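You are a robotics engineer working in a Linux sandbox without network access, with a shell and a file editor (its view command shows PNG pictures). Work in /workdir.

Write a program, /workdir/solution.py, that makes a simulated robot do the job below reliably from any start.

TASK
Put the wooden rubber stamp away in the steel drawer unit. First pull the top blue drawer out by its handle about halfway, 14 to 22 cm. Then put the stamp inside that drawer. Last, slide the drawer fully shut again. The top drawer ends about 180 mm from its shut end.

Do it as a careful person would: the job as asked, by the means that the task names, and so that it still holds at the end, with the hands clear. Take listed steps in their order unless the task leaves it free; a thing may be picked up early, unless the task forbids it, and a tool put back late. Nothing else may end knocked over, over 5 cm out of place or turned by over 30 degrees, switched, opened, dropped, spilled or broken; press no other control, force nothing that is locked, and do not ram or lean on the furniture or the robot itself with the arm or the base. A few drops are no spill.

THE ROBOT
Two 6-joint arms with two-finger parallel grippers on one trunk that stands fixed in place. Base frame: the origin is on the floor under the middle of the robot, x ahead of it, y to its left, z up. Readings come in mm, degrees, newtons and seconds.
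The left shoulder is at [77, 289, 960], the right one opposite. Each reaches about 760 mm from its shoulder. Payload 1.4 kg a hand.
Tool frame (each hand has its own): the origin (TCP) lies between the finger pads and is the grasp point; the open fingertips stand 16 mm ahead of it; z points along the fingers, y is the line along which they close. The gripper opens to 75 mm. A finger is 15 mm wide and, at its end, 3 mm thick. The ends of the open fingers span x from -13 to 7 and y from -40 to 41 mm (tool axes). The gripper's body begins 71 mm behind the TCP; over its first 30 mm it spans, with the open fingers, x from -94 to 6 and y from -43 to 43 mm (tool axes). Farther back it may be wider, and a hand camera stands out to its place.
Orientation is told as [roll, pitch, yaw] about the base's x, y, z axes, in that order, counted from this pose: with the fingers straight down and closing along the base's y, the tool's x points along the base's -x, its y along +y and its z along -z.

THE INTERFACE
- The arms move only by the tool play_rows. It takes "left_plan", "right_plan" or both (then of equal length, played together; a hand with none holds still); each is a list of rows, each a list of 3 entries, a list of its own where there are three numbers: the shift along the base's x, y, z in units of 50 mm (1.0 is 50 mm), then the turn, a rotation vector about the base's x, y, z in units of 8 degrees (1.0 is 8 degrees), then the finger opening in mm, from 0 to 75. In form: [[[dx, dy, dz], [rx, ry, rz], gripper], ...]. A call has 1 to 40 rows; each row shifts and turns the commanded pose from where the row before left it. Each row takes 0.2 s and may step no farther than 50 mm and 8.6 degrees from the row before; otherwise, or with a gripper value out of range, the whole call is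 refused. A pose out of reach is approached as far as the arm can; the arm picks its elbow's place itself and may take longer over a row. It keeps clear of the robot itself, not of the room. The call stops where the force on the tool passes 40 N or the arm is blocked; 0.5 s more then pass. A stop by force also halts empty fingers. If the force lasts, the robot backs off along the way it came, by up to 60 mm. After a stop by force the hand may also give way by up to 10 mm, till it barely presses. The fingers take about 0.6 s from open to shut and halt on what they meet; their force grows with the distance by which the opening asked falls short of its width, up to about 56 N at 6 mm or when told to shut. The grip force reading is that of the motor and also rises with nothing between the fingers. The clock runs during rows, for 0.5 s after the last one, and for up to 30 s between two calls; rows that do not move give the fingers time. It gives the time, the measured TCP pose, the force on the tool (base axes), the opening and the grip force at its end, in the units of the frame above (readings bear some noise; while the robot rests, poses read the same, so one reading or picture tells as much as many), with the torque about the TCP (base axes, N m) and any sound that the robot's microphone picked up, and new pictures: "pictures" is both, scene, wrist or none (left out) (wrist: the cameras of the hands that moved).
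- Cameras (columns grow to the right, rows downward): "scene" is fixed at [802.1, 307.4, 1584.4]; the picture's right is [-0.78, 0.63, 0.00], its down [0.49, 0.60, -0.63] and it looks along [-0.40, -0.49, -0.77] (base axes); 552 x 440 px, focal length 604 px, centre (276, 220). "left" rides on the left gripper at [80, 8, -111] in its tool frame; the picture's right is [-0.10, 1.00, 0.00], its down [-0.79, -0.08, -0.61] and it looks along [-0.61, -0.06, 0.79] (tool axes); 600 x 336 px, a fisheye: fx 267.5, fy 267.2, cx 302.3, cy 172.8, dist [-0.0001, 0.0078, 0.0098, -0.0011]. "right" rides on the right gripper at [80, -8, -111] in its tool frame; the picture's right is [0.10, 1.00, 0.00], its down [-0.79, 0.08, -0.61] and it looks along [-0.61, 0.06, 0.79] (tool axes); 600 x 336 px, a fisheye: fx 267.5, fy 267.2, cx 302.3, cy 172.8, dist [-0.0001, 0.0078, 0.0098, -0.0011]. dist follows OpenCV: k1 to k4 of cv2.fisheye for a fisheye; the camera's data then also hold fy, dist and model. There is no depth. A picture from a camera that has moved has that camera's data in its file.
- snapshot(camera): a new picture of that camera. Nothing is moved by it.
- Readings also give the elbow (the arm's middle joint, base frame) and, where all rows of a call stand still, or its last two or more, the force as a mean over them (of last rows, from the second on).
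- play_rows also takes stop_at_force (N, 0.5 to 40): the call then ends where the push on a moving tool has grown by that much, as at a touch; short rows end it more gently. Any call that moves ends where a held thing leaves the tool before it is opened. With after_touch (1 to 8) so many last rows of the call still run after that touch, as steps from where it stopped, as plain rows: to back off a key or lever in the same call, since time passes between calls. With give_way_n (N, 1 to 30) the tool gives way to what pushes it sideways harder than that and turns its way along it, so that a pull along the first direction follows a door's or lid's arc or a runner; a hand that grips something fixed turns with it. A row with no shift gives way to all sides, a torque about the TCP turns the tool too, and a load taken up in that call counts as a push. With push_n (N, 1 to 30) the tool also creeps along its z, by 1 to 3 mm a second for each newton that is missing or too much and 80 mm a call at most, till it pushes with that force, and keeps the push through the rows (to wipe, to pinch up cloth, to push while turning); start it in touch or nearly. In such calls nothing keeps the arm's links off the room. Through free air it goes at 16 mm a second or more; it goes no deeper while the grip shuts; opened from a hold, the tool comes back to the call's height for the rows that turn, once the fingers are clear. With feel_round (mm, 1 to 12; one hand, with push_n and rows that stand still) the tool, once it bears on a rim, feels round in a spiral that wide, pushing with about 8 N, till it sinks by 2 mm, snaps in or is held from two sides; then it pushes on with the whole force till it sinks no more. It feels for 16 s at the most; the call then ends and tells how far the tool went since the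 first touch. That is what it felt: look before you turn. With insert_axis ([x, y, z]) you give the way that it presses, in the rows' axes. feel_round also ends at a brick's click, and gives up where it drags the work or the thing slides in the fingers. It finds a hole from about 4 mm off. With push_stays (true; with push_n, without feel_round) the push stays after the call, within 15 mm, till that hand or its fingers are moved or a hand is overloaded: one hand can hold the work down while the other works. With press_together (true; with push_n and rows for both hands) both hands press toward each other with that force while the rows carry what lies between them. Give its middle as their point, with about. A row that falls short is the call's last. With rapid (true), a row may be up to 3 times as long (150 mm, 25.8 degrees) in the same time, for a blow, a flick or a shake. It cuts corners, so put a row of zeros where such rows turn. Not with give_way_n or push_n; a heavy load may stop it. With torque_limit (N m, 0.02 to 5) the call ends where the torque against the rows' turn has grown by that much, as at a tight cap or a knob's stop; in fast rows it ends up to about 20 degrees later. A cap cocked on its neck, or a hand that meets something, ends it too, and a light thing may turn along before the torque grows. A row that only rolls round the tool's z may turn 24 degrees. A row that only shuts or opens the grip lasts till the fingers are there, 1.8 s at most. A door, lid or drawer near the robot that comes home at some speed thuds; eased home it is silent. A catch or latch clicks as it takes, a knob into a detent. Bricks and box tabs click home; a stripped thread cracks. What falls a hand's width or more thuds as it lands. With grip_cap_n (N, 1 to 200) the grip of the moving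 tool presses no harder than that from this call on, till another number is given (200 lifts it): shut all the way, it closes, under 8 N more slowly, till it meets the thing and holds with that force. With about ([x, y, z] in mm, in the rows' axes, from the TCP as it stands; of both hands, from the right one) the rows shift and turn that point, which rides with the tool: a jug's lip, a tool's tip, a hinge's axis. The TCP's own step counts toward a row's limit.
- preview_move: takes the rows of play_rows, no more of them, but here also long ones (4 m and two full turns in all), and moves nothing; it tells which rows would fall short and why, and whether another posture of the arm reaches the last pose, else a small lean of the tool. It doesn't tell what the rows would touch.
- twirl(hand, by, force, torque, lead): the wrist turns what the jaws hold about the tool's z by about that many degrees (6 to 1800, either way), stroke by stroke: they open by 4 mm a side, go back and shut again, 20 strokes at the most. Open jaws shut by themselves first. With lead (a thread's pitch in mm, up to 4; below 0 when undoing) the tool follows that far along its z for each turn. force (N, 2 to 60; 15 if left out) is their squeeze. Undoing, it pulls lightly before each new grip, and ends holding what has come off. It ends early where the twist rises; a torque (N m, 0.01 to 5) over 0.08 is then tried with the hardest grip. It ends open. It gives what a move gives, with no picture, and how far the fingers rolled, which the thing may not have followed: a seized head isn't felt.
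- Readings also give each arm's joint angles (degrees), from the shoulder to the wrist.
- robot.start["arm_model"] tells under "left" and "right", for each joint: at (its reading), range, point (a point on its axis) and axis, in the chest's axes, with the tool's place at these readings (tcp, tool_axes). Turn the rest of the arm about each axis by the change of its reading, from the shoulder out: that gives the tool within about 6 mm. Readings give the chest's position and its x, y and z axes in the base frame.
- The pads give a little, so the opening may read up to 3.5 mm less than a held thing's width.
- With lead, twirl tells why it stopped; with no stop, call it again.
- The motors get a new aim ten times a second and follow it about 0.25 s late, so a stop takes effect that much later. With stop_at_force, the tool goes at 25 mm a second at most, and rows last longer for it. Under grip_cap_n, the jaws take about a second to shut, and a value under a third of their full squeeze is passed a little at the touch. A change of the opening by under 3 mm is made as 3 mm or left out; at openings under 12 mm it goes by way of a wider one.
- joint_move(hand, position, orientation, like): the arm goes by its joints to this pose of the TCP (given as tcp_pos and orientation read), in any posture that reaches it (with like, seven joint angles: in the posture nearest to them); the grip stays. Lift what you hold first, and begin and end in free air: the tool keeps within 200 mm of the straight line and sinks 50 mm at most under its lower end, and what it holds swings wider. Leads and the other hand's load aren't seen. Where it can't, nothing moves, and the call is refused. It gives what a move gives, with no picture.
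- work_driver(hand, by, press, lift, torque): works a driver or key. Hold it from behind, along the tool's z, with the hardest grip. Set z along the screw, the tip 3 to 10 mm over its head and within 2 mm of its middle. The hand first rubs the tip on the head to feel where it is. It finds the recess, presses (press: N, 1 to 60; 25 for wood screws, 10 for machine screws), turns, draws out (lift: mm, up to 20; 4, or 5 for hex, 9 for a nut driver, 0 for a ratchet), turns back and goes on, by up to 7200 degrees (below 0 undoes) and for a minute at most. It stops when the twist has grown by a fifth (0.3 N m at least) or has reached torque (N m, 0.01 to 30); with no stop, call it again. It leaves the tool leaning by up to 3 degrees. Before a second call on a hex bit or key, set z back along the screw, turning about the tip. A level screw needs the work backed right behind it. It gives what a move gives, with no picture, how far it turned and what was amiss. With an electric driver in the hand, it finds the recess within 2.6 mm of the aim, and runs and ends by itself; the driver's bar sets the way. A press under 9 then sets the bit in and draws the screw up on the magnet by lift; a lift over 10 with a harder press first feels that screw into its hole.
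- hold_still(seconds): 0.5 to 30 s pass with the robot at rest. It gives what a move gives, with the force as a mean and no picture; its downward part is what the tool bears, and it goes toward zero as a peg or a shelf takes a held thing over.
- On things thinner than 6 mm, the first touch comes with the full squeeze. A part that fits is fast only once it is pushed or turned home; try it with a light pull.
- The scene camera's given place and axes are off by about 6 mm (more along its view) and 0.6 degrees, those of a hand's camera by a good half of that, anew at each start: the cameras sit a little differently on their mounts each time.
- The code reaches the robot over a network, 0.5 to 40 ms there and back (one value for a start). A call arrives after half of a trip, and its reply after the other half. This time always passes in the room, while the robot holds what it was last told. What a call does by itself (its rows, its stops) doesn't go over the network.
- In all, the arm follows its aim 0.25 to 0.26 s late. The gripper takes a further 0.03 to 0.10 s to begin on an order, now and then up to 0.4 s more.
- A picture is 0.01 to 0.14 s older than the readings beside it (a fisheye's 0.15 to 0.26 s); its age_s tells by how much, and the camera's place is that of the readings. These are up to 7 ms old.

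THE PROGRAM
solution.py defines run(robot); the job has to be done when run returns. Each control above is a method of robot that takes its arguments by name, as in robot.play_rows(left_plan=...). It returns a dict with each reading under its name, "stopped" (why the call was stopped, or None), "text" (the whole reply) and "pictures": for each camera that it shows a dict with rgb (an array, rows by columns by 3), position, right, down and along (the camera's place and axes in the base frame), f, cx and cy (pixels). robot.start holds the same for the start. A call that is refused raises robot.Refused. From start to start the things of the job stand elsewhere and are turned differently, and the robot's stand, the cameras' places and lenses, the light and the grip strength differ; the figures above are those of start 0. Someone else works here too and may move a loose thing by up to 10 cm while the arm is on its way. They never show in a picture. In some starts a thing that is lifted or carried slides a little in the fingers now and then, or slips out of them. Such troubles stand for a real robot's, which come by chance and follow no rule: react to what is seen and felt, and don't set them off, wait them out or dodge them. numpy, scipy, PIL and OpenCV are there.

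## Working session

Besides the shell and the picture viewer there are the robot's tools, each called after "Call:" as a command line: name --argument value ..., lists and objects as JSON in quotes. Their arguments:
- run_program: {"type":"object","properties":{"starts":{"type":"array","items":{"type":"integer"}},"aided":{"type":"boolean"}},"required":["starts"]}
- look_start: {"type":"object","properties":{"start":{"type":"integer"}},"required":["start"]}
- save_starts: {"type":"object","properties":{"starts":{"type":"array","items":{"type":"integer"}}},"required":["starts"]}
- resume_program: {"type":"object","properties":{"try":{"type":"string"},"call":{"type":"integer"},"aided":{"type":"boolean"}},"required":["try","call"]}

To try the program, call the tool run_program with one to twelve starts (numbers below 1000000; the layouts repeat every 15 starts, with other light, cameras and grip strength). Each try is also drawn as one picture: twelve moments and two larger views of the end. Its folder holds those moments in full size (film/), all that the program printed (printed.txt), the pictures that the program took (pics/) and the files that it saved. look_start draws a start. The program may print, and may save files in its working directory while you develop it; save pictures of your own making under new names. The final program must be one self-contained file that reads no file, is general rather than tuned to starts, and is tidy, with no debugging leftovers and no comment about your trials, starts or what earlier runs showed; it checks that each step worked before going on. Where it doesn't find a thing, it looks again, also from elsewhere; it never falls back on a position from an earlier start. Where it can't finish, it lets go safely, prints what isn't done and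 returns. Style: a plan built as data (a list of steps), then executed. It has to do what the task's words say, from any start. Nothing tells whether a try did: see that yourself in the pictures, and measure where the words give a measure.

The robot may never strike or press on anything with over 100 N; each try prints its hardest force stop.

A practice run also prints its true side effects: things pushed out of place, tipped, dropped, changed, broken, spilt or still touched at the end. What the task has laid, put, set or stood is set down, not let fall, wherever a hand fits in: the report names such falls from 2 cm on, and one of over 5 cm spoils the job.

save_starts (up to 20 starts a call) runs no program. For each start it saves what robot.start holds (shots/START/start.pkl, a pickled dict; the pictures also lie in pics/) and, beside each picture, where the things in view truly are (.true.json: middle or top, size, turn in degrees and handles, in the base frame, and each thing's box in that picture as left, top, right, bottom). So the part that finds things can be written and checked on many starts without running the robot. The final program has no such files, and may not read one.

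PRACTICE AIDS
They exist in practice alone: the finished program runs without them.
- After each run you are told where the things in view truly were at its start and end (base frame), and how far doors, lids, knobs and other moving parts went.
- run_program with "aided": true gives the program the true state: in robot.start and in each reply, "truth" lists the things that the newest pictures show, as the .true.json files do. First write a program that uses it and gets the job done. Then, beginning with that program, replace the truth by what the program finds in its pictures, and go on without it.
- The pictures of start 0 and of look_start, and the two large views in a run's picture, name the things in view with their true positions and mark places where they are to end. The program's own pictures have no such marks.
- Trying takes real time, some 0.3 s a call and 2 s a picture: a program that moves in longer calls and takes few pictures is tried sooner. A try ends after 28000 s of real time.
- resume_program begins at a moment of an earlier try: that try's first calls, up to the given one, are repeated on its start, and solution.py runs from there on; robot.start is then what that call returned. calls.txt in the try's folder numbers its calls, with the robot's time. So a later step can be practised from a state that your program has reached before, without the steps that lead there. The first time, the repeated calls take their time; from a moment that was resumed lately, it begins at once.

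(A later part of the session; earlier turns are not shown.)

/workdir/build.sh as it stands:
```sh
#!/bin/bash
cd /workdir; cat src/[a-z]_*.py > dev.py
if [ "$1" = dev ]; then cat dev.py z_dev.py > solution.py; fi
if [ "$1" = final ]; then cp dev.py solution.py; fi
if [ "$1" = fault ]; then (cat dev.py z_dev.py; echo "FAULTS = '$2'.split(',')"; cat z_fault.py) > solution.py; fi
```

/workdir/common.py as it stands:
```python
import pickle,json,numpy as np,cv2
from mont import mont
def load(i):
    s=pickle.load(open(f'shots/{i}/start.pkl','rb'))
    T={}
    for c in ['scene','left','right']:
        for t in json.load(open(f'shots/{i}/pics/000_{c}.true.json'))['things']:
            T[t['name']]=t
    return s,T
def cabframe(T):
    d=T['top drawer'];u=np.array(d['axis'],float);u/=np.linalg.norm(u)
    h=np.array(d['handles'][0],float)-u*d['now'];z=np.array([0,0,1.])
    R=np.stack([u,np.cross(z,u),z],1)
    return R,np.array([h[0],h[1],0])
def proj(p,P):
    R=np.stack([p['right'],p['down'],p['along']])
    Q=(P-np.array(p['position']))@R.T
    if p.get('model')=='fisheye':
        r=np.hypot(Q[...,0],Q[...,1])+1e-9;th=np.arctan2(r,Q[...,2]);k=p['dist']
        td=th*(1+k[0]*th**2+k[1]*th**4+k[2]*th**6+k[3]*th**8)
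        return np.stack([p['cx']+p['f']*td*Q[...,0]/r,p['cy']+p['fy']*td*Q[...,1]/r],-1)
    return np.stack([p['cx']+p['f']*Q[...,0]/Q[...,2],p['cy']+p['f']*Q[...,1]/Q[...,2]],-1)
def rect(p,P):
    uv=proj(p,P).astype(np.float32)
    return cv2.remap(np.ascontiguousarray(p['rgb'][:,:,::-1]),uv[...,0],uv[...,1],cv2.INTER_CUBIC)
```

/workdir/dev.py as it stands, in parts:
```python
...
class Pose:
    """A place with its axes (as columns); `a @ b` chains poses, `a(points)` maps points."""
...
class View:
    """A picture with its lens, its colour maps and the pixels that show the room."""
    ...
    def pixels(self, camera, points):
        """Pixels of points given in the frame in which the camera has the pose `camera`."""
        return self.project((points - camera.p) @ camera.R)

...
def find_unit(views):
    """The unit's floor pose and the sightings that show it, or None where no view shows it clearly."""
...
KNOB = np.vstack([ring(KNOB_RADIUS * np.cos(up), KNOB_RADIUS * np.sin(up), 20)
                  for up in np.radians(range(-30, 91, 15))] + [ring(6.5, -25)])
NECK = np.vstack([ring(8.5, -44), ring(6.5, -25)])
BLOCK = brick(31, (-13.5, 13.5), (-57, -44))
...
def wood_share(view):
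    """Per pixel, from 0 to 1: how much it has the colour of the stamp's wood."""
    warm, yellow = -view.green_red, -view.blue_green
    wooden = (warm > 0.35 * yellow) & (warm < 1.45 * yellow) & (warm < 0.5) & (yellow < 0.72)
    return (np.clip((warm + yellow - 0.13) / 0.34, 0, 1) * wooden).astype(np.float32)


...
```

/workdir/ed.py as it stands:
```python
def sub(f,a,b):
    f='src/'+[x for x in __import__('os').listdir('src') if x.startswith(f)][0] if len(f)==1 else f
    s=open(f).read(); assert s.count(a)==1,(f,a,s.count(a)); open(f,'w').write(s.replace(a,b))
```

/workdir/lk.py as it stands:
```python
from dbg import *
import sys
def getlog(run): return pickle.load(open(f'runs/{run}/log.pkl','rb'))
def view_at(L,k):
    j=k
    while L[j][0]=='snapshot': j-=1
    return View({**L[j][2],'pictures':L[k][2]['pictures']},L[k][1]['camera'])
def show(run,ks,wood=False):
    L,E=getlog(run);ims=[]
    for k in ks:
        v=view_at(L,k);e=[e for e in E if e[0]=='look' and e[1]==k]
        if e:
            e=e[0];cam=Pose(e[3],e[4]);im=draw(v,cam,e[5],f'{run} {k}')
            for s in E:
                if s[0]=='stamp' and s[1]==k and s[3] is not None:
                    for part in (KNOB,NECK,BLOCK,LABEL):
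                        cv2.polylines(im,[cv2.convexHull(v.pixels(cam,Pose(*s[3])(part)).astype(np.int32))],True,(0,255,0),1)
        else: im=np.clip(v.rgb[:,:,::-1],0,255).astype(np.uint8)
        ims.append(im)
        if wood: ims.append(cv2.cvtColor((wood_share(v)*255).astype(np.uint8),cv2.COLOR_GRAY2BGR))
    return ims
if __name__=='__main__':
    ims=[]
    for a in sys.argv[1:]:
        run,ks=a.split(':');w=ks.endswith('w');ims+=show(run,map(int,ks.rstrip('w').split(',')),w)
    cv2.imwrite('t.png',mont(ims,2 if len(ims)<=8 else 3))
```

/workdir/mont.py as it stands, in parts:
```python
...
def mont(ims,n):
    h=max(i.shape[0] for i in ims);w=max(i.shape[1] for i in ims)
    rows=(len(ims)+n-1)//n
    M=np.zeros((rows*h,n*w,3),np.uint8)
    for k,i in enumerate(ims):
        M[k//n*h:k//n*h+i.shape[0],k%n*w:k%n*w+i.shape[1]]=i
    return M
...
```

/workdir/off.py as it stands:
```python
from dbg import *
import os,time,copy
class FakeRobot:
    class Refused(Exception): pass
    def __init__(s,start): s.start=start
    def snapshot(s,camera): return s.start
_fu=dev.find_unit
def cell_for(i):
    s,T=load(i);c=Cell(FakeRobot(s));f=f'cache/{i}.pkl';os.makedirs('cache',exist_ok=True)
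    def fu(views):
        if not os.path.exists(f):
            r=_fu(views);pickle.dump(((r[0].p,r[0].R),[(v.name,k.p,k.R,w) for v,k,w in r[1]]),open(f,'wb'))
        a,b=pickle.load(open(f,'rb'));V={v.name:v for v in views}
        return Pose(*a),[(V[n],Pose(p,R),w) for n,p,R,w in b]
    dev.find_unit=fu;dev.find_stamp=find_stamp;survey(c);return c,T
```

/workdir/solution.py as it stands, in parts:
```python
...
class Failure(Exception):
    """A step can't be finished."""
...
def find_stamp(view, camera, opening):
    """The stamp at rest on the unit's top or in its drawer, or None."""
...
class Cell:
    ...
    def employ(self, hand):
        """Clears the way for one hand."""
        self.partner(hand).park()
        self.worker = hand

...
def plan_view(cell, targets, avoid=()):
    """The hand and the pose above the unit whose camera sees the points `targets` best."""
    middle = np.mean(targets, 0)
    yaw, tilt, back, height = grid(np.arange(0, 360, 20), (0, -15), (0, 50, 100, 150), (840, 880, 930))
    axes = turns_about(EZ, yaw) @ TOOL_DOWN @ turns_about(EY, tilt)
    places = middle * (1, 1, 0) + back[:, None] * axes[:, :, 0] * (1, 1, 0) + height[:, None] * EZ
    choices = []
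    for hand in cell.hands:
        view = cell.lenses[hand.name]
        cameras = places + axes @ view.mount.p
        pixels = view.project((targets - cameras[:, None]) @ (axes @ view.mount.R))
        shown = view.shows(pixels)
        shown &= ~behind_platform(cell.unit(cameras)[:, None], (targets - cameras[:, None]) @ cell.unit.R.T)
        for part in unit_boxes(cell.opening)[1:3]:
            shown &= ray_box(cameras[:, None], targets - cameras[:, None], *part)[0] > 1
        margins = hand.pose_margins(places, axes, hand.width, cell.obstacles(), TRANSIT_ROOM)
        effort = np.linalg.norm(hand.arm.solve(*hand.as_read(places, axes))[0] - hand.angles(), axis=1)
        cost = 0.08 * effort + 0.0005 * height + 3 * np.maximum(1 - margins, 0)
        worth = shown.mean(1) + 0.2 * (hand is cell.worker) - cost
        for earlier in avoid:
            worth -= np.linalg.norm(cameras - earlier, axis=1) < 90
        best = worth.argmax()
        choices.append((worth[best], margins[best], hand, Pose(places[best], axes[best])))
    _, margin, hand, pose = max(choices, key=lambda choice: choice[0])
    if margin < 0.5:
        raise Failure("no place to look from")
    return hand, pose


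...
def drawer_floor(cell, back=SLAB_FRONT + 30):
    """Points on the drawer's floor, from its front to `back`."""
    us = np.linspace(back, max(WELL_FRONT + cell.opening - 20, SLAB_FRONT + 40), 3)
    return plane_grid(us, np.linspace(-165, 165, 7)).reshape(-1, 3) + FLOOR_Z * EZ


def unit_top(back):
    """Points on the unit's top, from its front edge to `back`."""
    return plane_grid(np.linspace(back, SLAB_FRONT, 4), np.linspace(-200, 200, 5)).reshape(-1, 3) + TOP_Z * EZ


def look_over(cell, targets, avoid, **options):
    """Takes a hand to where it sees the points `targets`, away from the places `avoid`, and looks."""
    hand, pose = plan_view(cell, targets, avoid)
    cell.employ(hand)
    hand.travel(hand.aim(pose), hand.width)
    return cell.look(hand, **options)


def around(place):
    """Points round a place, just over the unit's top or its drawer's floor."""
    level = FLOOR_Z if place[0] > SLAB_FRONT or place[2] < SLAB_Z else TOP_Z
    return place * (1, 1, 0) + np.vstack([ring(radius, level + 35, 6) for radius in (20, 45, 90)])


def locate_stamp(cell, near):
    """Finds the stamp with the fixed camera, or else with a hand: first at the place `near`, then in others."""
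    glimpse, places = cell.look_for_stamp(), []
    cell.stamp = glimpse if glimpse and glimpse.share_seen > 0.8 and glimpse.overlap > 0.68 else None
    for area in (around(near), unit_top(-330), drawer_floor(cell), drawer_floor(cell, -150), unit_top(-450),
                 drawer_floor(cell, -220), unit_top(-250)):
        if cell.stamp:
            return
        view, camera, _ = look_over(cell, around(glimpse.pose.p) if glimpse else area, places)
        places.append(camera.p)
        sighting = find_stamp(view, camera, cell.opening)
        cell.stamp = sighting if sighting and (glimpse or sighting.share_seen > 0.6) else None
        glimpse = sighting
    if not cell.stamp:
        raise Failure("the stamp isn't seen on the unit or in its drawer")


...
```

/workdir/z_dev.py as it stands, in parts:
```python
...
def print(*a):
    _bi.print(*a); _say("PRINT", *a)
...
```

```bash
cd /workdir && cut -c1-230 runs/034_start742502/trace.txt | sed -n 1,170p
```

```text
  UNIT (array([429.7, -20.2,   0. ]), [('scene', 1.0), ('right', 1.0)]) err None 7.7s
  STAMP scene (array([-293.8,  -19.9,  783.7]), 'standing', False, 0.8, 1.0) true None 0.4s
  plan_pull ['right', -1.0, 48.0, 10.0, 0.0, 0.0, 180.0, [0.0, 632.0]] 0.2s
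  route 0.0s
4 l t11.7 at [-244.  -409.3 1016.7] lag [ 2.8  2.  -2.2] 1.0d F [-0.8  1.3 -0.6] w 75.0 op None  
  route 0.0s
5 r t15.5 at [ 87.   22.9 716.3] lag [-2.3  1.7  3.9] 0.6d F [-1.7  0.7  3.4] w 33.8 op None  
6 r t16.2 at [ 87.   23.2 716.4] lag [-2.3  2.   4. ] 0.6d F [-1.2  0.8  2.7] w 33.8 op None  
  LOOK 7 True n185 s0.73 m0.83 op 0.0 true None shift [ 3.7 -3.2  9.7] twist [ 0.5  2.2 -0.3] 1.1s
  plan_pull ['right', -1.0, 48.0, 10.0, 0.0, 0.0, 180.0, [0.0, 632.0]] 0.0s
8 r t19.3 at [ 51.6  11.5 674.6] lag [0.7 0.6 3.1] 0.5d F [1.8 0.5 2.2] w 33.8 op None  
9 r t20.0 at [ 51.6  11.5 674.6] lag [0.7 0.6 3.1] 0.5d F [2.1 0.2 3. ] w 33.8 op None  
  LOOK 10 True n192 s0.78 m0.75 op 0.0 true None shift [ 2.6 -1.9  8.6] twist [ 0.4  2.2 -0.8] 0.6s
  plan_pull ['right', -1.0, 48.0, 10.0, 0.0, 0.0, 180.0, [0.0, 632.0]] 0.0s
11 r t22.1 at [ 23.3   5.2 654. ] lag [-1.5  1.6  5.4] 0.8d F [ 1.1 -0.9  2.5] w 33.8 op None  
12 r t22.8 at [ 23.    5.3 653.8] lag [-1.8  1.7  5.2] 0.8d F [ 1.3 -0.   2.7] w 33.8 op None  
  LOOK 13 True n209 s0.80 m0.76 op 0.0 true None shift [ 1.6 -1.7  8.4] twist [ 0.3  2.1 -0.8] 0.7s
  plan_pull ['right', -1.0, 48.0, 10.0, 0.0, 0.0, 180.0, [0.0, 632.0]] 0.0s
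14 r t25.0 at [ -2.9   0.8 628.4] lag [-2.9  3.1  3.8] 0.8d F [ 3.2 -1.1  4.8] w 33.8 op None  
15 r t26.1 at [ -3.9   0.4 629.1] lag [-3.9  2.7  4.5] 1.1d F [ 1.6 -0.3  2.2] w 10.9 op None  
16 r t29.6 at [172.1  -1.5 629. ] lag [-7.8  0.8  4.4] 1.1d F [-4.3 -2.2  1.3] w 10.9 op None  
17 r t30.4 at [180.7  -1.9 629.2] lag [-8.2  0.4  4.6] 1.3d F [-4.9 -2.4  2.1] w 10.9 op None  
18 r t31.1 at [180.3  -1.9 629.4] lag [-0.4  0.   0.2] 0.0d F [-1.8  0.6 -0.7] w 10.9 op None  
19 r t32.2 at [180.3  -2.  629.4] lag [-0.4 -0.1  0.2] 0.0d F [-0.8 -0.3  0.4] w 33.8 op None  
20 r t33.9 at [218.6   6.  660.9] lag [ 0.5 -1.4 -1.8] 0.4d F [-1.8 -2.6 -4. ] w 33.8 op None  
  plan_view ['right', (array([ 64.4, -98.5, 840. ]), 'z', [0.0, 0.0, -1.0], 'x', [0.17, -0.98, 0.0])] 0.0s
  route 1.6s
21 r t40.3 at [ 68.3 -98.3 835. ] lag [ 3.9  0.2 -5. ] 1.0d F [ 2.7 -0.2 -1.2] w 33.8 op None  
22 r t41.0 at [ 68.2 -98.3 835.1] lag [ 3.8  0.2 -4.9] 0.9d F [ 1.6  0.6 -1.2] w 33.8 op None  
  LOOK 23 True n100 s0.78 m0.59 op 183.2 true None shift [-2.  -3.9  3. ] twist [ 0.4  2.5 -1.2] 0.9s
  STAMP scene (array([-294.7,  -20.5,  783.7]), 'standing', False, 0.8, 1.0) true None 0.5s
  plan_pick ['left', ('z', [-0.32, 0.56, -0.77], 'x', [0.38, -0.66, -0.64])] 0.2s
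  route 0.0s
25 r t47.0 at [ 383.   211.6 1022.7] lag [-1.   2.4  0.8] 0.2d F [-0.1  0.6  0.8] w 33.8 op None  
  route 0.0s
26 l t50.5 at [-272.2  -64.8  861.4] lag [-1.1 -3.3  3. ] 0.6d F [ 2.7 -5.   0.9] w 66.0 op None  
27 l t51.2 at [-272.1  -64.8  861.5] lag [-1.1 -3.3  3.1] 0.6d F [ 2.5 -3.6 -0.3] w 66.0 op None  
  LOOK 28 False n13 s0.38 m0.00 op 183.2 true None shift [0. 0. 0.] twist [0. 0. 0.] 0.7s
  STAMP left (array([-285.6,  -20.1,  781.2]), 'standing', False, 0.84, 1.0) true None 0.3s
29 l t53.9 at [-272.7  -39.9  825.6] lag [ 0.3 -3.6  3. ] 0.3d F [ 2.8 -6.4  1.8] w 66.0 op None  
30 l t54.6 at [-272.7  -39.9  825.7] lag [ 0.4 -3.5  3.1] 0.3d F [ 2.7 -4.3  0.6] w 66.0 op None  
  LOOK 31 False n10 s0.34 m0.00 op 183.2 true None shift [0. 0. 0.] twist [0. 0. 0.] 0.7s
  STAMP left (array([-285.5,  -19.3,  781.4]), 'standing', False, 0.81, 1.0) true None 0.3s
32 l t57.1 at [-286.5  -18.   799.6] lag [-0.5 -2.8  4.4] 0.5d F [ 3.6 -5.5  0.8] w 66.0 op None  
33 l t57.9 at [-286.4  -18.1  799.3] lag [-0.4 -2.9  4.1] 0.5d F [ 2.9 -4.5  1.8] w 66.0 op None  
  LOOK 34 False n13 s0.42 m0.00 op 183.2 true None shift [0. 0. 0.] twist [0. 0. 0.] 0.7s
  FOLLOW [-288.7  -14.3  778. ] ov 0.85 in tool [-3.9 -0.8  0.9] tilt 1.4 true None 0.0s
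35 l t59.3 at [-284.7  -17.2  791.4] lag [-0.9 -0.7  3.9] 0.5d F [ 2.8 -6.8  1.1] w 66.0 op None  
36 l t60.1 at [-287.7  -13.4  795.3] lag [ 2.  -0.5  3.3] 0.3d F [ 5.5 -8.5  1. ] w 66.0 op None  
37 l t61.4 at [-289.4  -13.1  796.3] lag [ 0.3 -0.2  4.3] 0.3d F [ 2.8 -3.7  1.5] w 29.1 op None  
38 l t63.2 at [-286.9  -15.4  824.3] lag [  2.8  -2.6 -12.8] 1.2d F [-0.6  0.1 -2. ] w 29.1 op None  
39 l t63.9 at [-288.1  -15.4  829. ] lag [  3.4  -5.  -15.2] 2.0d F [ 0.5 -0.6 -2.6] w 29.1 op None  
40 l t64.6 at [-288.2  -15.3  829.1] lag [  3.3  -5.  -15.1] 2.0d F [ 1.3 -0.3 -2.2] w 29.1 op None  
  LOOK 41 False n2 s0.15 m0.00 op 183.2 true None shift [0. 0. 0.] twist [0. 0. 0.] 1.1s
  FOLLOW [-288.6  -15.3  810. ] ov 0.90 in tool [-2.4 -1.  -3.5] tilt 1.7 true None 0.0s
  plan_set_down [(array([ 45.7, 129.1, 603.2]), 'z', [-0.01, 0.64, -0.76], 'x', [-0.0, -0.76, -0.64]), 1.22, 1.4] 0.1s
  plan_carry 30 0.0s
42 l t71.0 at [ 42.6 127.3 836.4] lag [-3.1 -1.8  4.2] 0.2d F [-0.6 -1.  -0.3] w 29.1 op None  
43 l t71.7 at [ 42.6 127.2 836.2] lag [-3.1 -1.9  4. ] 0.2d F [-0.1 -7.8 -0.3] w 29.1 op None  
  LOOK 44 True n37 s0.66 m0.82 op 183.2 true None shift [-4.5 -0.2  2.1] twist [-0.  -0.1  0.2] 1.1s
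  FOLLOW [ 38.1 128.5 818.8] ov 0.90 in tool [-2.5 -1.  -2.6] tilt 1.8 true None 0.0s
45 l t75.2 at [ 46.7 125.5 752.4] lag [-1.8  0.9  9.7] 0.3d F [-0.3 -3.1  1.5] w 29.1 op None  
46 l t75.9 at [ 46.8 125.4 752.5] lag [-1.8  0.8  9.8] 0.3d F [-0.1 -1.5  1.7] w 29.1 op None  
  LOOK 47 True n55 s0.72 m0.76 op 183.2 true None shift [-6.7 -1.8  1.7] twist [ 0.1 -0.2  0.3] 0.8s
  FOLLOW [ 44.2 125.  732.5] ov 0.90 in tool [-2.5 -1.  -2.6] tilt 1.8 true None 0.0s
48 l t78.6 at [ 44.9 121.7 676.1] lag [-1.7 -5.2  2.7] 0.9d F [-0.8 -6.9  2.4] w 29.1 op None  
49 l t79.3 at [ 45.  122.3 676.1] lag [-1.5 -4.8  0.5] 0.4d F [ 0.2 -6.3  1.3] w 29.1 op None  
50 l t80.0 at [ 45.  124.  677.8] lag [-1.5 -2.2  2.7] 0.2d F [-0.2 -3.6  1.4] w 29.1 op None  
51 l t81.3 at [ 45.4 127.3 681.6] lag [ -1.6 -12.2 -17.8] 2.5d F [ 0.1  0.8 -2.9] w 29.1 op None  
52 l t82.1 at [ 45.5 127.4 681.6] lag [ -1.6 -12.1 -17.8] 2.5d F [-1.3  0.  -2.5] w 29.1 op None  
  LOOK 53 True n24 s0.85 m0.79 op 183.2 true None shift [-5.  -1.1 -0.6] twist [ 0.2 -0.   0.3] 0.8s
  FOLLOW [ 47.4 129.3 659.6] ov 0.90 in tool [-2.5 -1.7 -2.6] tilt 2.1 true None 0.0s
54 l t85.0 at [ 45.8 126.3 628.1] lag [ 0.9 -4.2  4.3] 0.5d F [-0.  -2.   1.3] w 29.1 op None  
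55 l t85.7 at [ 46.  127.2 618.9] lag [ 1.1 -3.3  3.4] 0.4d F [-0.3 -5.7  2.4] w 29.1 op None  
56 l t86.9 at [ 46.  128.  615.7] lag [ 1.1 -2.6  4.2] 0.3d F [-0.6 -9.3  5.3] w 29.1 op None  
57 l t88.0 at [ 45.7 127.5 610.9] lag [ 0.9 -3.   3.4] 0.3d F [-0.1 -6.3  3.1] w 29.1 op None  
58 l t89.1 at [ 45.5 128.5 607.2] lag [ 0.7 -2.1  3.7] 0.2d F [ -0.3 -14.5   6.7] w 29.1 op None  
59 l t90.2 at [ 46.  128.2 603. ] lag [ 1.1 -2.3  3.5] 0.3d F [-0.2 -8.3  3.7] w 29.1 op None  
60 l t91.3 at [ 45.9 129.  599.8] lag [ 1.1 -1.5  4.3] 0.2d F [  0.3 -10.3   5.5] w 29.1 op None  
61 l t92.5 at [ 45.9 132.8 599.4] lag [1.  2.2 7.9] 0.5d F [  0.7 -13.9   7.7] w 29.1 op None  
62 l t93.2 at [ 45.9 133.  600.5] lag [0.1 0.2 1.1] 0.5d F [ 0.4  7.8 -2.9] w 29.1 op None  
63 l t94.7 at [ 46.8 133.  600.2] lag [0.9 0.2 0.8] 0.5d F [0.  1.  0.9] w 50.0 op None  
64 l t98.2 at [ 45.  129.4 794.2] lag [ -1.8  -3.6 -10.5] 1.0d F [-0.1  0.8 -1.7] w 50.0 op None  
65 l t98.9 at [ 45.  129.4 794.2] lag [ -1.8  -3.6 -10.5] 1.0d F [-0.3  0.3 -1.3] w 50.0 op None  
  LOOK 66 True n53 s0.73 m0.84 op 183.2 true None shift [-4.6 -1.6  1.7] twist [ 0.4 -0.4  0.4] 0.6s
  STAMP left None true None 0.0s
  STAMP scene (array([-473.9,  165.4,  776.7]), 'on its end', False, 0.65, 1.0) true None 0.2s
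PRINT put the stamp in the drawer: no place to look from
68 l t100.8 at [ 44.6 127.8 795.9] lag [-0.9 -1.  -0.6] 0.3d F [ 1.1  9.2 -1.6] w 50.0 op None  
  plan_view ['left', (array([ 31.5, -98.5, 840. ]), 'z', [0.0, 0.0, -1.0], 'x', [-0.17, -0.98, 0.0])] 0.0s
  route 0.0s
69 l t103.3 at [ 30.5 -96.5 837. ] lag [-1.  2. -3.] 0.6d F [ 1.5  5.  -1. ] w 50.0 op None  
70 l t104.0 at [ 30.5 -96.7 837. ] lag [-1.   1.8 -3. ] 0.6d F [ 0.6  5.2 -0.3] w 50.0 op None  
  LOOK 71 True n53 s0.66 m0.81 op 183.6 true None shift [ 1.5 -0.6  0.1] twist [0.9 0.3 1.1] 0.9s
  STAMP scene (array([-473.6,  165.5,  776.8]), 'on its end', False, 0.65, 1.0) true None 0.2s
PRINT put the stamp in the drawer: no place to look from
73 l t106.0 at [ 36.1 -96.8 835.7] lag [-0.4 -1.1  0.3] 0.3d F [ 0.1 -2.7 -1.1] w 50.0 op None  
74 l t106.7 at [ 36.1 -96.8 835.7] lag [-0.4 -1.1  0.3] 0.3d F [ 0.6 -1.7 -1.5] w 50.0 op None  
  LOOK 75 True n51 s0.65 m0.74 op 183.6 true None shift [ 1.8 -1.1  0.2] twist [1.1 0.3 1.1] 0.5s
  STAMP left (array([ 46.8, 132.8, 582.6]), 'standing', True, 0.89, 1.0) true None 0.3s
  plan_push ['left', -1.0, 14.0, -20.0, 0.0, 19.0, 0.0, [0.0, 632.0]] 0.5s
  route 1.6s
76 l t113.5 at [217.4 -18.2 695.6] lag [0.2 4.7 7.1] 1.0d F [-3.1 -3.4  0.9] w 0.0 op None  
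77 l t114.2 at [217.2 -18.5 695.4] lag [0.  4.4 6.9] 0.9d F [-2.4 -2.7  1. ] w 0.0 op None  
  LOOK 78 True n77 s0.65 m0.67 op 184.0 true None shift [-2.7 -1.6 -3.7] twist [0.8 0.2 0.7] 0.9s
  plan_push ['left', -1.0, 14.0, -20.0, 0.0, 19.0, 0.0, [0.0, 632.0]] 0.0s
79 l t116.7 at [207.5 -11.5 657.6] lag [3.  0.  6.3] 0.7d F [-2.9 -7.6  2.9] w 0.0 op None  
80 l t117.4 at [207.5 -11.5 657.7] lag [3.  0.  6.4] 0.7d F [-2.  -5.2  2.7] w 0.0 op None  
  LOOK 81 True n53 s0.62 m0.59 op 183.2 true None shift [-1.4 -3.7 -4.2] twist [0.8 1.  0.6] 0.6s
  plan_push ['left', -1.0, 16.0, -20.0, 0.0, 19.0, 0.0, [0.0, 632.0]] 0.0s
82 l t119.6 at [199.   -4.3 623.6] lag [ 3.6 -0.4  6.2] 0.7d F [ -4. -12.   5.] w 0.0 op None  
83 l t120.5 at [198.8  -3.9 620.3] lag [2.6 0.8 6.4] 0.5d F [ -5.1 -11.6   5.3] w 0.0 op None  
84 l t122.0 at [200.4   6.1 630.1] lag [-3.1 -8.3 -9. ] 1.7d F [ 2.6  3.4 -4.2] w 0.0 op None  
85 l t123.5 at [199.6  -0.3 625. ] lag [1.6 4.5 9.4] 1.1d F [-0.2 -1.8  1.7] w 0.0 op None  
86 l t127.2 at [ 39.9  -0.1 618.6] lag [17.7 -1.2 -4.3] 2.3d F [ 4.9  5.  -3. ] w 0.0 op None  
87 l t128.7 at [ 24.    0.1 618.6] lag [18.7 -1.  -4.3] 2.5d F [ 6.2  4.6 -3.4] w 0.0 op None  
88 l t134.2 at [ 17.4   0.2 618.2] lag [20.1 -0.9 -4.7] 2.7d F [ 4.4  3.8 -2.7] w 0.0 op None  
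89 l t139.8 at [ 10.9   0.1 618.2] lag [21.6 -1.  -4.7] 2.7d F [ 4.9  4.  -2.6] w 0.0 op None  
90 l t145.3 at [  8.    0.1 617.9] lag [26.7 -0.9 -5. ] 3.1d F [ 5.5  1.9 -0.9] w 0.0 op None  
91 l t150.8 at [  7.6  -0.1 617.5] lag [34.3 -1.1 -5.4] 4.1d F [ 6.6 -3.1  1.5] w 0.0 op None  
92 l t152.9 at [ 25.2   3.5 629.3] lag [3.6 3.6 6.8] 0.8d F [-0.7 -1.1 -0.2] w 0.0 op None  
93 l t154.6 at [ 45.3 -15.9 661.4] lag [ 2.4 -4.1 -4.8] 1.0d F [ 1.4  7.6 -5.9] w 0.0 op None  
94 l t155.4 at [ 45.3 -16.1 661.2] lag [ 2.4 -4.3 -5. ] 1.0d F [ 1.5  4.6 -3.5] w 0.0 op None  
  LOOK 95 True n109 s0.70 m0.68 op -0.2 true None shift [-4.6 -5.6 -0.6] twist [ 0.9 -0.1  0.6] 1.1s
  route 1.7s
96 l t164.0 at [-250.4 -414.9 1019.8] lag [1.  1.9 1.5] 0.3d F [ 0.8  2.  -0.8] w 0.0 op None  
PRINT The stamp is in the top drawer, and the drawer is shut.
```

```bash
cd /workdir && cat dbg.py; cat ed.py; cat sim.py
```

```text
from common import *
import dev
from dev import *
np.set_printoptions(precision=1,suppress=True,linewidth=170)
def cabpose(T):
    R,o=cabframe(T)
    a=np.round(np.arctan2(R[1,0],R[0,0])/(np.pi/4))*np.pi/4
    return floor_pose(o[0],o[1],a)
def truth(r):
    return {t['name']:t for t in r['truth'] if 'centre' in t}
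def draw(view,cam,op,txt='',k=1):
    im=np.clip(view.rgb[:,:,::-1],0,255).astype(np.uint8).copy()
    im[view.usable==0]=im[view.usable==0]//2+np.array([40,0,40],np.uint8)
    im=cv2.resize(im,None,fx=k,fy=k,interpolation=cv2.INTER_CUBIC)
    e=EdgePoints(view,cam,op,6)
    for p,kd in zip(e.pixels,e.kind):
        cv2.circle(im,tuple(np.round(((p+.5)*k-.5)*4).astype(int)),4,[(0,0,255),(0,255,255),(255,0,255)][kd],-1,8,2)
    cv2.putText(im,txt,(5,20),0,0.6,(0,255,255),2)
    return im
def sub(f,a,b):
    f='src/'+[x for x in __import__('os').listdir('src') if x.startswith(f)][0] if len(f)==1 else f
    s=open(f).read(); assert s.count(a)==1,(f,a,s.count(a)); open(f,'w').write(s.replace(a,b))
from off import *
import sys
class Sim:
    class Refused(Exception): pass
    def __init__(s,cell,stamp):
        s.c=cell;s.start=cell.reading;s.cmd={h:tool_pose(s.start,h) for h in HANDS};s.w={h:75. for h in HANDS};s.op=0.;s.stamp=stamp;s.held=None;s.bar=None
        s.t=0;s.calls=0;s.worst={};s.phase='';s.maxop=0;s.boxes=cell.clutter.boxes();s.log=[]
    def note(s,k,v,info):
        k=(s.phase,k)
        if k not in s.worst or v<s.worst[k][0]: s.worst[k]=(v,info)
    def play_rows(s,**k):
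        h=[x for x in HANDS if x+'_plan' in k][0];H=s.c.hands[HANDS.index(h)];U=s.c.unit;s.calls+=1;s.t+=.5
        for sh,ro,w in k[h+'_plan']:
            assert np.linalg.norm(sh)<=1 and np.linalg.norm(ro)*8<=8.6,(sh,ro)
            p=s.cmd[h]=Pose(s.cmd[h].p+50*np.array(sh),turn(np.radians(8*np.array(ro)))@s.cmd[h].R);s.t+=.2
            t=U.inverse()@p;bar=t.inverse()((s.op,t.p[1],BAR_Z));near=abs(bar[2])<22 and abs(t.p[1])<90
            if w==0 and s.w[h]>0 and s.bar is None and s.held is None:
                if near and abs(bar[1])<s.w[h]/2: s.bar=h
                elif np.linalg.norm(s.stamp.pose.p-t.p)<12: s.held=(h,t.inverse()@s.stamp.pose)
            if w>0 and s.bar==h: s.bar=None
            if w>0 and s.held and s.held[0]==h:
                s.held=None;s.stamp=s.stamp._replace(in_drawer=s.stamp.pose.p[2]<700)
            s.w[h]=w
            if s.bar==h: s.w[h]=11.5;s.op=max(0,t.p[0]-4)
            elif near and w==34 and abs(bar[1])<40 and t.p[0]>s.op: s.op=max(s.op,t.p[0]-16)
            elif near and w==0 and abs(bar[1])<40:
                s.op=max(0,min(s.op,t.p[0]-4))
                if t.p[0]<4: t=t.shifted((4-t.p[0])*EX)
            elif w==0 and 690<t.p[2]<728 and s.op-60<t.p[0]<s.op-36: s.op=t.p[0]+36
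            if s.held and s.held[0]==h:
                s.w[h]=28;q=t@s.held[1];lo=q(STAMP_POINTS)[:,2].min()
                if lo<FLOOR_Z: t=t.shifted((FLOOR_Z-lo)*EZ);q=t@s.held[1]
                s.stamp=s.stamp._replace(pose=q)
            s.maxop=max(s.maxop,s.op);s.at=getattr(s,'at',dict(s.cmd));s.at[h]=p=U@t
            q,sl=H.arm.solve(p.p,p.R);s.note('joint',float(sl),h)
            P,_,ra=H.spheres(q,s.w[h]);real=U.inverse()(P)
            s.note('stand',(stand_distance(P)-ra).min(),h)
            O=s.c.partner(H);a,_,d=O.spheres(O.angles(),O.width);s.note('other',((cdist(P,a)-d).min(1)-ra).min(),h)
            n=len(ra)-(3 if H.held is not None else 0)
            for nm,bx in (('unit',unit_boxes(s.op)+well_walls(s.op)),('things',s.boxes)):
                D=np.array([box_distance(real[:n],*b)-ra[:n] for b in bx]);i=np.unravel_index(D.argmin(),D.shape);s.note(nm,D.min(),(int(i[0]),int(i[1]),t.p.round().tolist()))
        r=dict(s.start);r['stopped']=None;r['text']=''
        for g in HANDS:
            p=s.at[g];r[g+'_tcp_pos']=p.p;r[g+'_orientation']=Rotation.from_matrix(p.R@TOOL_DOWN).as_euler('xyz',degrees=True);r[g+'_width']=s.w[g]
        s.log.append((s.phase,h,round(s.t,1),t.p.round().tolist()))
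        return r
def floor_add(f,*a):
    P=plane_grid(f.us,f.vs);f.seen[:]=True
    for v in (44,-42,-129): f.marks[np.abs(np.hypot(P[...,0]+140,P[...,1]-v)-28)<8]=.65
    f.marks[(P[...,0]<-215)&(P[...,1]<40)&(P[...,1]>-150)]=.5
_pp=dev.plan_push
def pp(c,like=None):
    g=_pp(c,like)
    if like is None and SHOW: print('   push',g.hand.name,*[np.round(x,0) for x in g[1:]])
    return g
SHOW=__name__=='__main__';dev.plan_push=pp
def simulate(i,move=(0,0),rest='standing',yaw=None,verbose=False,inside=None,c=None):
    c=c or cell_for(i)[0];st=c.stamp
    R=st.pose.R if yaw is None else turn_deg(EZ,yaw)@dict(RESTS)[rest]
    p=st.pose.p+(*move,0);p[2]=TOP_Z-(STAMP_POINTS@R.T)[:,2].min()
    st=st._replace(pose=Pose(p,R),rest=rest);c.stamp=st
    for h in c.hands: h.shift=np.zeros(3);h.twist=np.eye(3)
    S=Sim(c,st);c.robot=S
    def look(hand,slide=0.,enough=None):
        if slide: c.opening=S.op
        return None,hand.pose()@c.lenses[hand.name].mount,True
    c.look=look;c.look_for_stamp=lambda:S.stamp;dev.find_stamp=lambda *a:S.stamp;dev.follow_stamp=lambda v,cam,g:(g,.9);DrawerFloor.add=floor_add
    ok=True;t0=time.time()
    for st_,ph in zip(dev.PLAN[1:],('open','stow','shut','park')):
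        S.phase=ph
        if inside is not None and ph=='stow':
            p=np.array([*inside,FLOOR_Z-(STAMP_POINTS@R.T)[:,2].min()]);S.stamp=st._replace(pose=Pose(p,R),in_drawer=True)
        attempt(c,ph,st_.act)
        if not attempt(c,ph,st_.check): ok=False;break
    bad={k:(round(float(v[0])),v[1]) for k,v in S.worst.items() if v[0]<{'joint':4,'stand':15,'other':30,'unit':11,'things':14}[k[1]]}
    print(i,np.round(move),rest,yaw,'OK' if ok else 'FAIL '+ph,'op %.0f'%S.maxop,'t %.0f'%S.t,'cpu %.0f'%(time.time()-t0),S.stamp.pose.p.round(),bad,flush=True)
    if verbose:
        for l in S.log:print(l)
    return S
if __name__=='__main__':
    for i in map(int,sys.argv[1:]): simulate(i)
```

```bash
cd /workdir && cat > q52.py <<'E'
from lk import *
L,E=getlog('034_start742502')
s=[e for e in E if e[0]=='stamp' and e[2]=='scene']
views=[View({**L[0][2],'pictures':L[k][2]['pictures']},L[k][1]['camera']) for k in (1,2,3)]
U,S=find_unit(views);cam=[c for v,c,w in S if v.name=='scene'][0]
ims=[]
for e in s[1:3]:
    v=view_at(L,e[1]);im=np.clip(v.rgb[:,:,::-1],0,255).astype(np.uint8)
    k=3;w=cv2.cvtColor((wood_share(v)*255).astype(np.uint8),cv2.COLOR_GRAY2BGR)
    for I in (im,w):
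        I=cv2.resize(I,None,fx=k,fy=k,interpolation=cv2.INTER_CUBIC)
        for part in (KNOB,NECK,BLOCK):
            cv2.polylines(I,[cv2.convexHull((v.pixels(cam,Pose(*e[3])(part))*k+1).astype(np.int32))],True,(0,255,0),1)
        ims.append(I[300:800,900:1550])
cv2.imwrite('t.png',mont(ims,2))
E
OMP_NUM_THREADS=1 python q52.py
```

```text
(no output)
```

View /workdir/t.png

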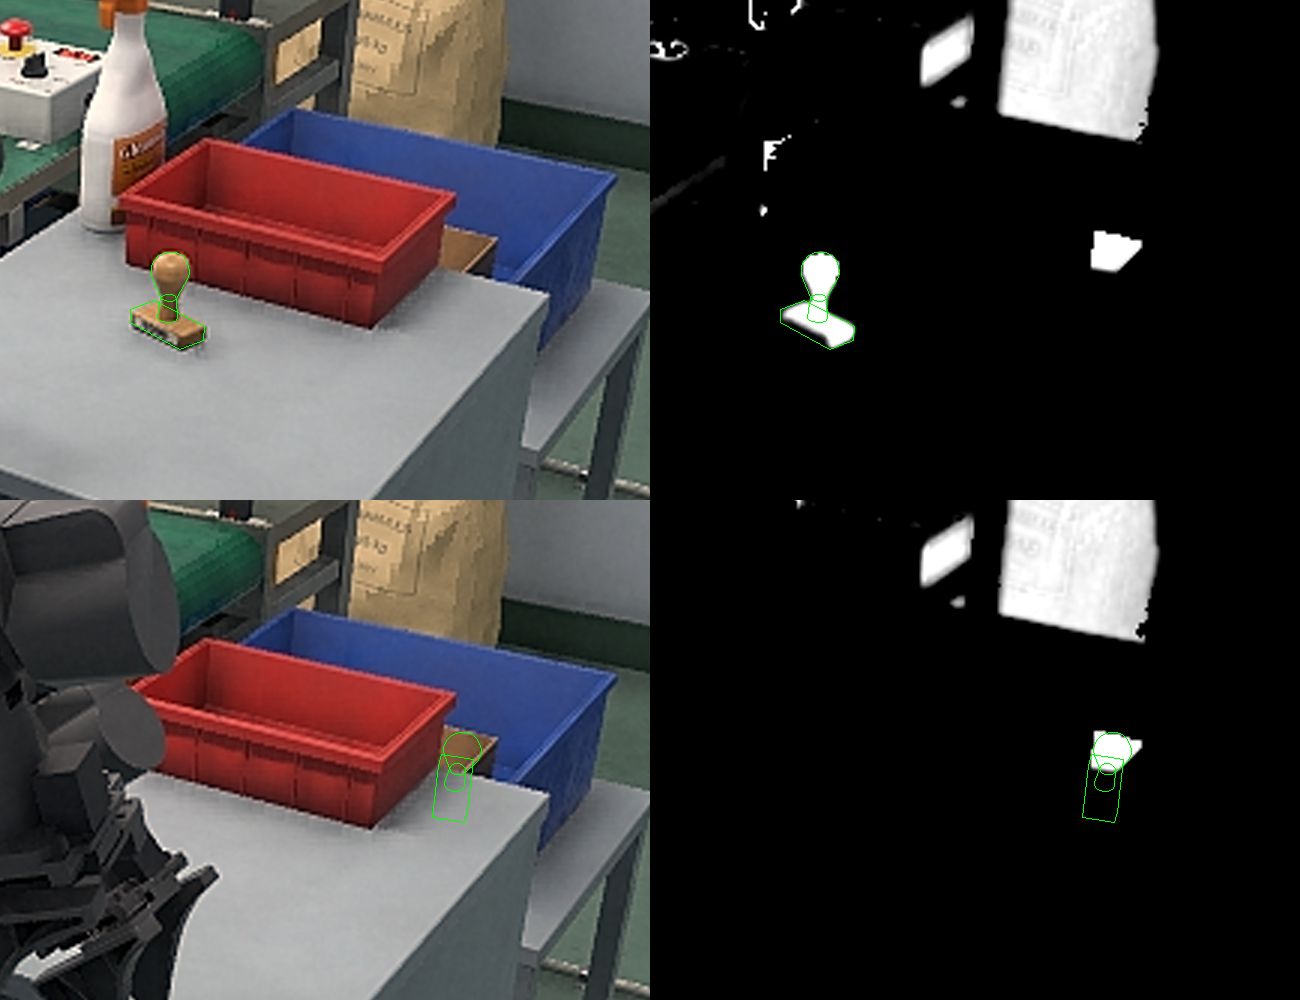

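```bash
cd /workdir && cp -r src src_before_skip && python - <<'E'
from ed import sub
sub('j','''    """The hand and the pose above the unit whose camera sees the points `targets` best."""''',
 '''    """The hand and the pose above the unit whose camera sees the points `targets` best; None if there is none."""''')
sub('j','''    if margin < 0.5:
        raise Failure("no place to look from")
    return hand, pose
''','''    return (hand, pose) if margin > 0.5 else None
''')
sub('k','''    hand, pose = plan_view(cell, targets, avoid)
    cell.employ(hand)
''','''    viewpoint = plan_view(cell, targets, avoid)
    if not viewpoint:
        raise Failure("no place to look from")
    hand, pose = viewpoint
    cell.employ(hand)
''')
sub('k','''    cell.stamp = glimpse if glimpse and glimpse.share_seen > 0.8 and glimpse.overlap > 0.68 else None
    for area in (around(near), unit_top(-330), drawer_floor(cell), drawer_floor(cell, -150), unit_top(-450),
                 drawer_floor(cell, -220), unit_top(-250)):
        if cell.stamp:
            return
        view, camera, _ = look_over(cell, around(glimpse.pose.p) if glimpse else area, places)
        places.append(camera.p)
        sighting = find_stamp(view, camera, cell.opening)
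        cell.stamp''','''    clear = glimpse and glimpse.share_seen > 0.8 and glimpse.overlap > 0.68
    cell.stamp = glimpse if clear and (glimpse.in_drawer or glimpse.rest == "standing") else None
    areas = [around(near), unit_top(-330), drawer_floor(cell), drawer_floor(cell, -150), unit_top(-450),
             drawer_floor(cell, -220), unit_top(-250)]
    while not cell.stamp and (glimpse or areas):
        area, sighting = around(glimpse.pose.p) if glimpse else areas.pop(0), None
        if plan_view(cell, area, places):
            view, camera, _ = look_over(cell, area, places)
            places.append(camera.p)
            sighting = find_stamp(view, camera, cell.opening)
        cell.stamp''')
E
./build.sh dev; grep -n -A22 "^def locate_stamp" solution.py; cat z_fault.py
```

```text
1514:def locate_stamp(cell, near):
1515-    """Finds the stamp with the fixed camera, or else with a hand: first at the place `near`, then in others."""
1516-    glimpse, places = cell.look_for_stamp(), []
1517-    clear = glimpse and glimpse.share_seen > 0.8 and glimpse.overlap > 0.68
1518-    cell.stamp = glimpse if clear and (glimpse.in_drawer or glimpse.rest == "standing") else None
1519-    areas = [around(near), unit_top(-330), drawer_floor(cell), drawer_floor(cell, -150), unit_top(-450),
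1520-             drawer_floor(cell, -220), unit_top(-250)]
1521-    while not cell.stamp and (glimpse or areas):
1522-        area, sighting = around(glimpse.pose.p) if glimpse else areas.pop(0), None
1523-        if plan_view(cell, area, places):
1524-            view, camera, _ = look_over(cell, area, places)
1525-            places.append(camera.p)
1526-            sighting = find_stamp(view, camera, cell.opening)
1527-        cell.stamp = sighting if sighting and (glimpse or sighting.share_seen > 0.6) else None
1528-        glimpse = sighting
1529-    if not cell.stamp:
1530-        raise Failure("the stamp isn't seen on the unit or in its drawer")
1531-
1532-
1533-# ---------------------------------------------------------------- the drawer
1534-
1535-def approach_handle(cell, plan, width):
1536-    """Brings the fingers down to the handle in stages, looking and planning anew before each; gives the grip."""

# ======================= fault injection (development only)
_done, _rng, _fault = set(), None, None
def _once(name):
    if _fault != name or name in _done: return False
    _done.add(name); _say("  FAULT", name); return True
def _drop(hand):
    z = [[0, 0, 0], [0, 0, 0]]
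    hand.cell.reading = hand.cell.robot.play_rows(**{hand.name + "_plan": [z + [44]] * 4 + [z + [0]] * 3})
def _displaced(cell, s, low, high):
    for _ in range(200):
        m = _rng.normal(size=2); m *= _rng.uniform(low, high) / np.linalg.norm(m); p = s.pose.p + (*m, 0)
        if p[0] < SLAB_FRONT - 30 and abs(p[1]) < 195 and all(box_distance(np.array([p[0], p[1], 760]), *b) > 35 for b in cell.clutter.boxes()): break
    _say("  displaced by", m)
    return s._replace(pose=Pose(p, turn_deg(EZ, _rng.uniform(-30, 30)) @ s.pose.R))
_lfs = Cell.look_for_stamp
def _lfs2(c):
    s = _lfs(c)
    return _displaced(c, s, 60, 100) if s and _once("moved") else s
Cell.look_for_stamp = _lfs2
_ws = watch_stamp
_count = [0]
def watch_stamp(cell, hand):
    _count[0] += 1
    if _count[0] == 1 and _once("slip_lift"): _drop(hand)
    if _count[0] == 1 and _once("topple"):
        back = hand.command; axis = (hand.pose() @ hand.held).R[:, 0] @ cell.unit.R.T
        ways = [back.nudged(np.r_[0, 0, 8, np.radians(a) * axis], back.p) for a in (28, -28)]
        way = max(ways, key=lambda w: min(hand.margins(hand.arm.solve(w.p, w.R)[0], 44, unit_boxes(cell.opening) + cell.clutter.boxes()).min(), 1) + _rng.uniform(0, .1))
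        hand.line(way, 10); _drop(hand); hand.line(back, 10)
    if _count[0] == 2 and _once("slip_over"): _drop(hand)
    if _count[0] == 4 and _once("slip_low"): _drop(hand)
    return _ws(cell, hand)
_tr = Hand.trace
def _tr2(h, poses, step):
    if h.held is not None and _once("slip_carry"):
        k = int(_rng.integers(3, 16)); _tr(h, poses[:k + 1], step); _drop(h)
        return _tr(h, poses[k:], step)
    return _tr(h, poses, step)
Hand.trace = _tr2
_run2 = run
def run(robot):
    global _rng, _fault
    _rng = np.random.default_rng(int(np.asarray(robot.start["pictures"]["scene"]["rgb"]).sum()))
    _fault = FAULTS[int(_rng.integers(len(FAULTS)))]
    print("fault:", _fault)
    _run2(robot)
```

```bash
cd /workdir && cat > q53.py <<'E'
from lk import *
import glob,os
runs=sorted(os.path.basename(os.path.dirname(p)) for p in glob.glob('runs/*/log.pkl'))
runs=[r for r in runs if r[:3] in ('013','015','016','022','024','025','026','030','034')][int(sys.argv[1])::2]
n=0
for run in runs:
    L,E=getlog(run)
    first=[e for e in E if e[0]=='stamp' and e[3] is not None]
    if not first: continue
    p0=first[0][3][0]
    for e in E:
        if e[0]!='look': continue
        v=view_at(L,e[1]);cam=Pose(e[3],e[4])
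        s=find_stamp(v,cam,e[5]);n+=1
        near=[x for x in E if x[0]=='stamp' and x[1]==e[1] and x[3] is not None]
        if s and not s.in_drawer and np.linalg.norm((s.pose.p-p0)[:2])>40:
            print(run,e[1],e[2],e[6],s.pose.p.round(),s.rest,round(s.overlap,2),round(s.share_seen,2),'w',L[e[1]-1][2][e[2]+'_width'],flush=True)
print(n)
E
(OMP_NUM_THREADS=1 timeout 560 python q53.py 0 > o1.txt 2>&1 &  OMP_NUM_THREADS=1 timeout 560 python q53.py 1 > o2.txt 2>&1; wait); cat o1.txt o2.txt
```

```text
013_start45 42 right True [-159. -160.  810.] standing 0.67 0.9 w 27.8
013_start47 40 left False [-311.   16.  809.] standing 0.69 0.9 w 29.3
016_start300002 7 right True [-403.  -27.  807.] standing 0.64 1.0 w 34.2
016_start300002 40 left False [-309.   31.  809.] standing 0.67 0.89 w 28.6
016_start300006 10 left True [-146.  172.  807.] standing 0.71 0.99 w 34.2
016_start300013 50 right True [-237.   17.  809.] standing 0.67 0.92 w 28.5
022_start300051 51 right True [-132.  102.  811.] standing 0.66 0.89 w 27.5
024_start500018 7 left True [-357.  -94.  807.] standing 0.6 1.0 w 34.0
025_start410016 10 left True [-155.  183.  807.] standing 0.66 0.99 w 33.5
025_start530016 10 left True [-150.  178.  807.] standing 0.71 0.98 w 34.3
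026_start560016 10 left True [-149.  178.  807.] standing 0.68 0.98 w 34.2
026_start640004 23 left True [-248.  -92.  808.] standing 0.81 0.78 w 34.0
026_start640004 43 right True [-254.  -95.  809.] standing 0.59 0.88 w 28.6
030_start430018 46 right True [-230.   18.  808.] standing 0.68 0.94 w 29.0
030_start510014 42 right False [-241.  -98.  809.] standing 0.56 0.95 w 28.6
034_start742502 41 left False [-313.   31.  808.] standing 0.63 0.92 w 29.1
744
013_start59 23 left True [-248.  -92.  808.] standing 0.83 0.82 w 33.9
013_start59 44 right True [-238. -101.  808.] standing 0.61 0.87 w 28.5
013_start73 46 right True [-222.    8.  809.] standing 0.67 0.84 w 28.4
015_start376963 49 right True [-237.   19.  808.] standing 0.66 0.92 w 28.8
015_start724994 24 left True [-250.  -93.  808.] standing 0.82 0.88 w 33.6
015_start724994 43 right False [-241.  -96.  809.] standing 0.59 0.88 w 28.8
015_start989220 7 right True [-197. -142.  807.] standing 0.55 1.0 w 33.8
022_start300036 11 left True [-149.  181.  807.] standing 0.76 0.65 w 33.6
022_start300036 35 left True [-83.  75. 792.] on its end 0.81 0.24 w 34.4
022_start300066 10 left True [-145.  173.  807.] standing 0.71 0.99 w 34.5
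024_start430018 30 right True [-213.   11.  808.] standing 0.83 0.98 w 34.3
024_start430018 46 right True [-217.    1.  809.] standing 0.61 0.89 w 26.9
024_start450002 40 left False [-321.   26.  809.] standing 0.61 0.86 w 28.3
025_start520011 10 left True [-129.  151.  807.] standing 0.81 0.65 w 34.5
026_start630013 49 right True [-229.   17.  810.] standing 0.67 0.91 w 28.6
026_start690002 7 right True [-377.  -19.  807.] standing 0.67 1.0 w 34.3
026_start690002 42 left False [-318.   29.  809.] standing 0.63 0.92 w 29.0
030_start450002 7 right True [-446.  -17.  807.] standing 0.59 1.0 w 34.1
030_start450002 43 left False [-324.   26.  809.] standing 0.62 0.86 w 28.6
726
```

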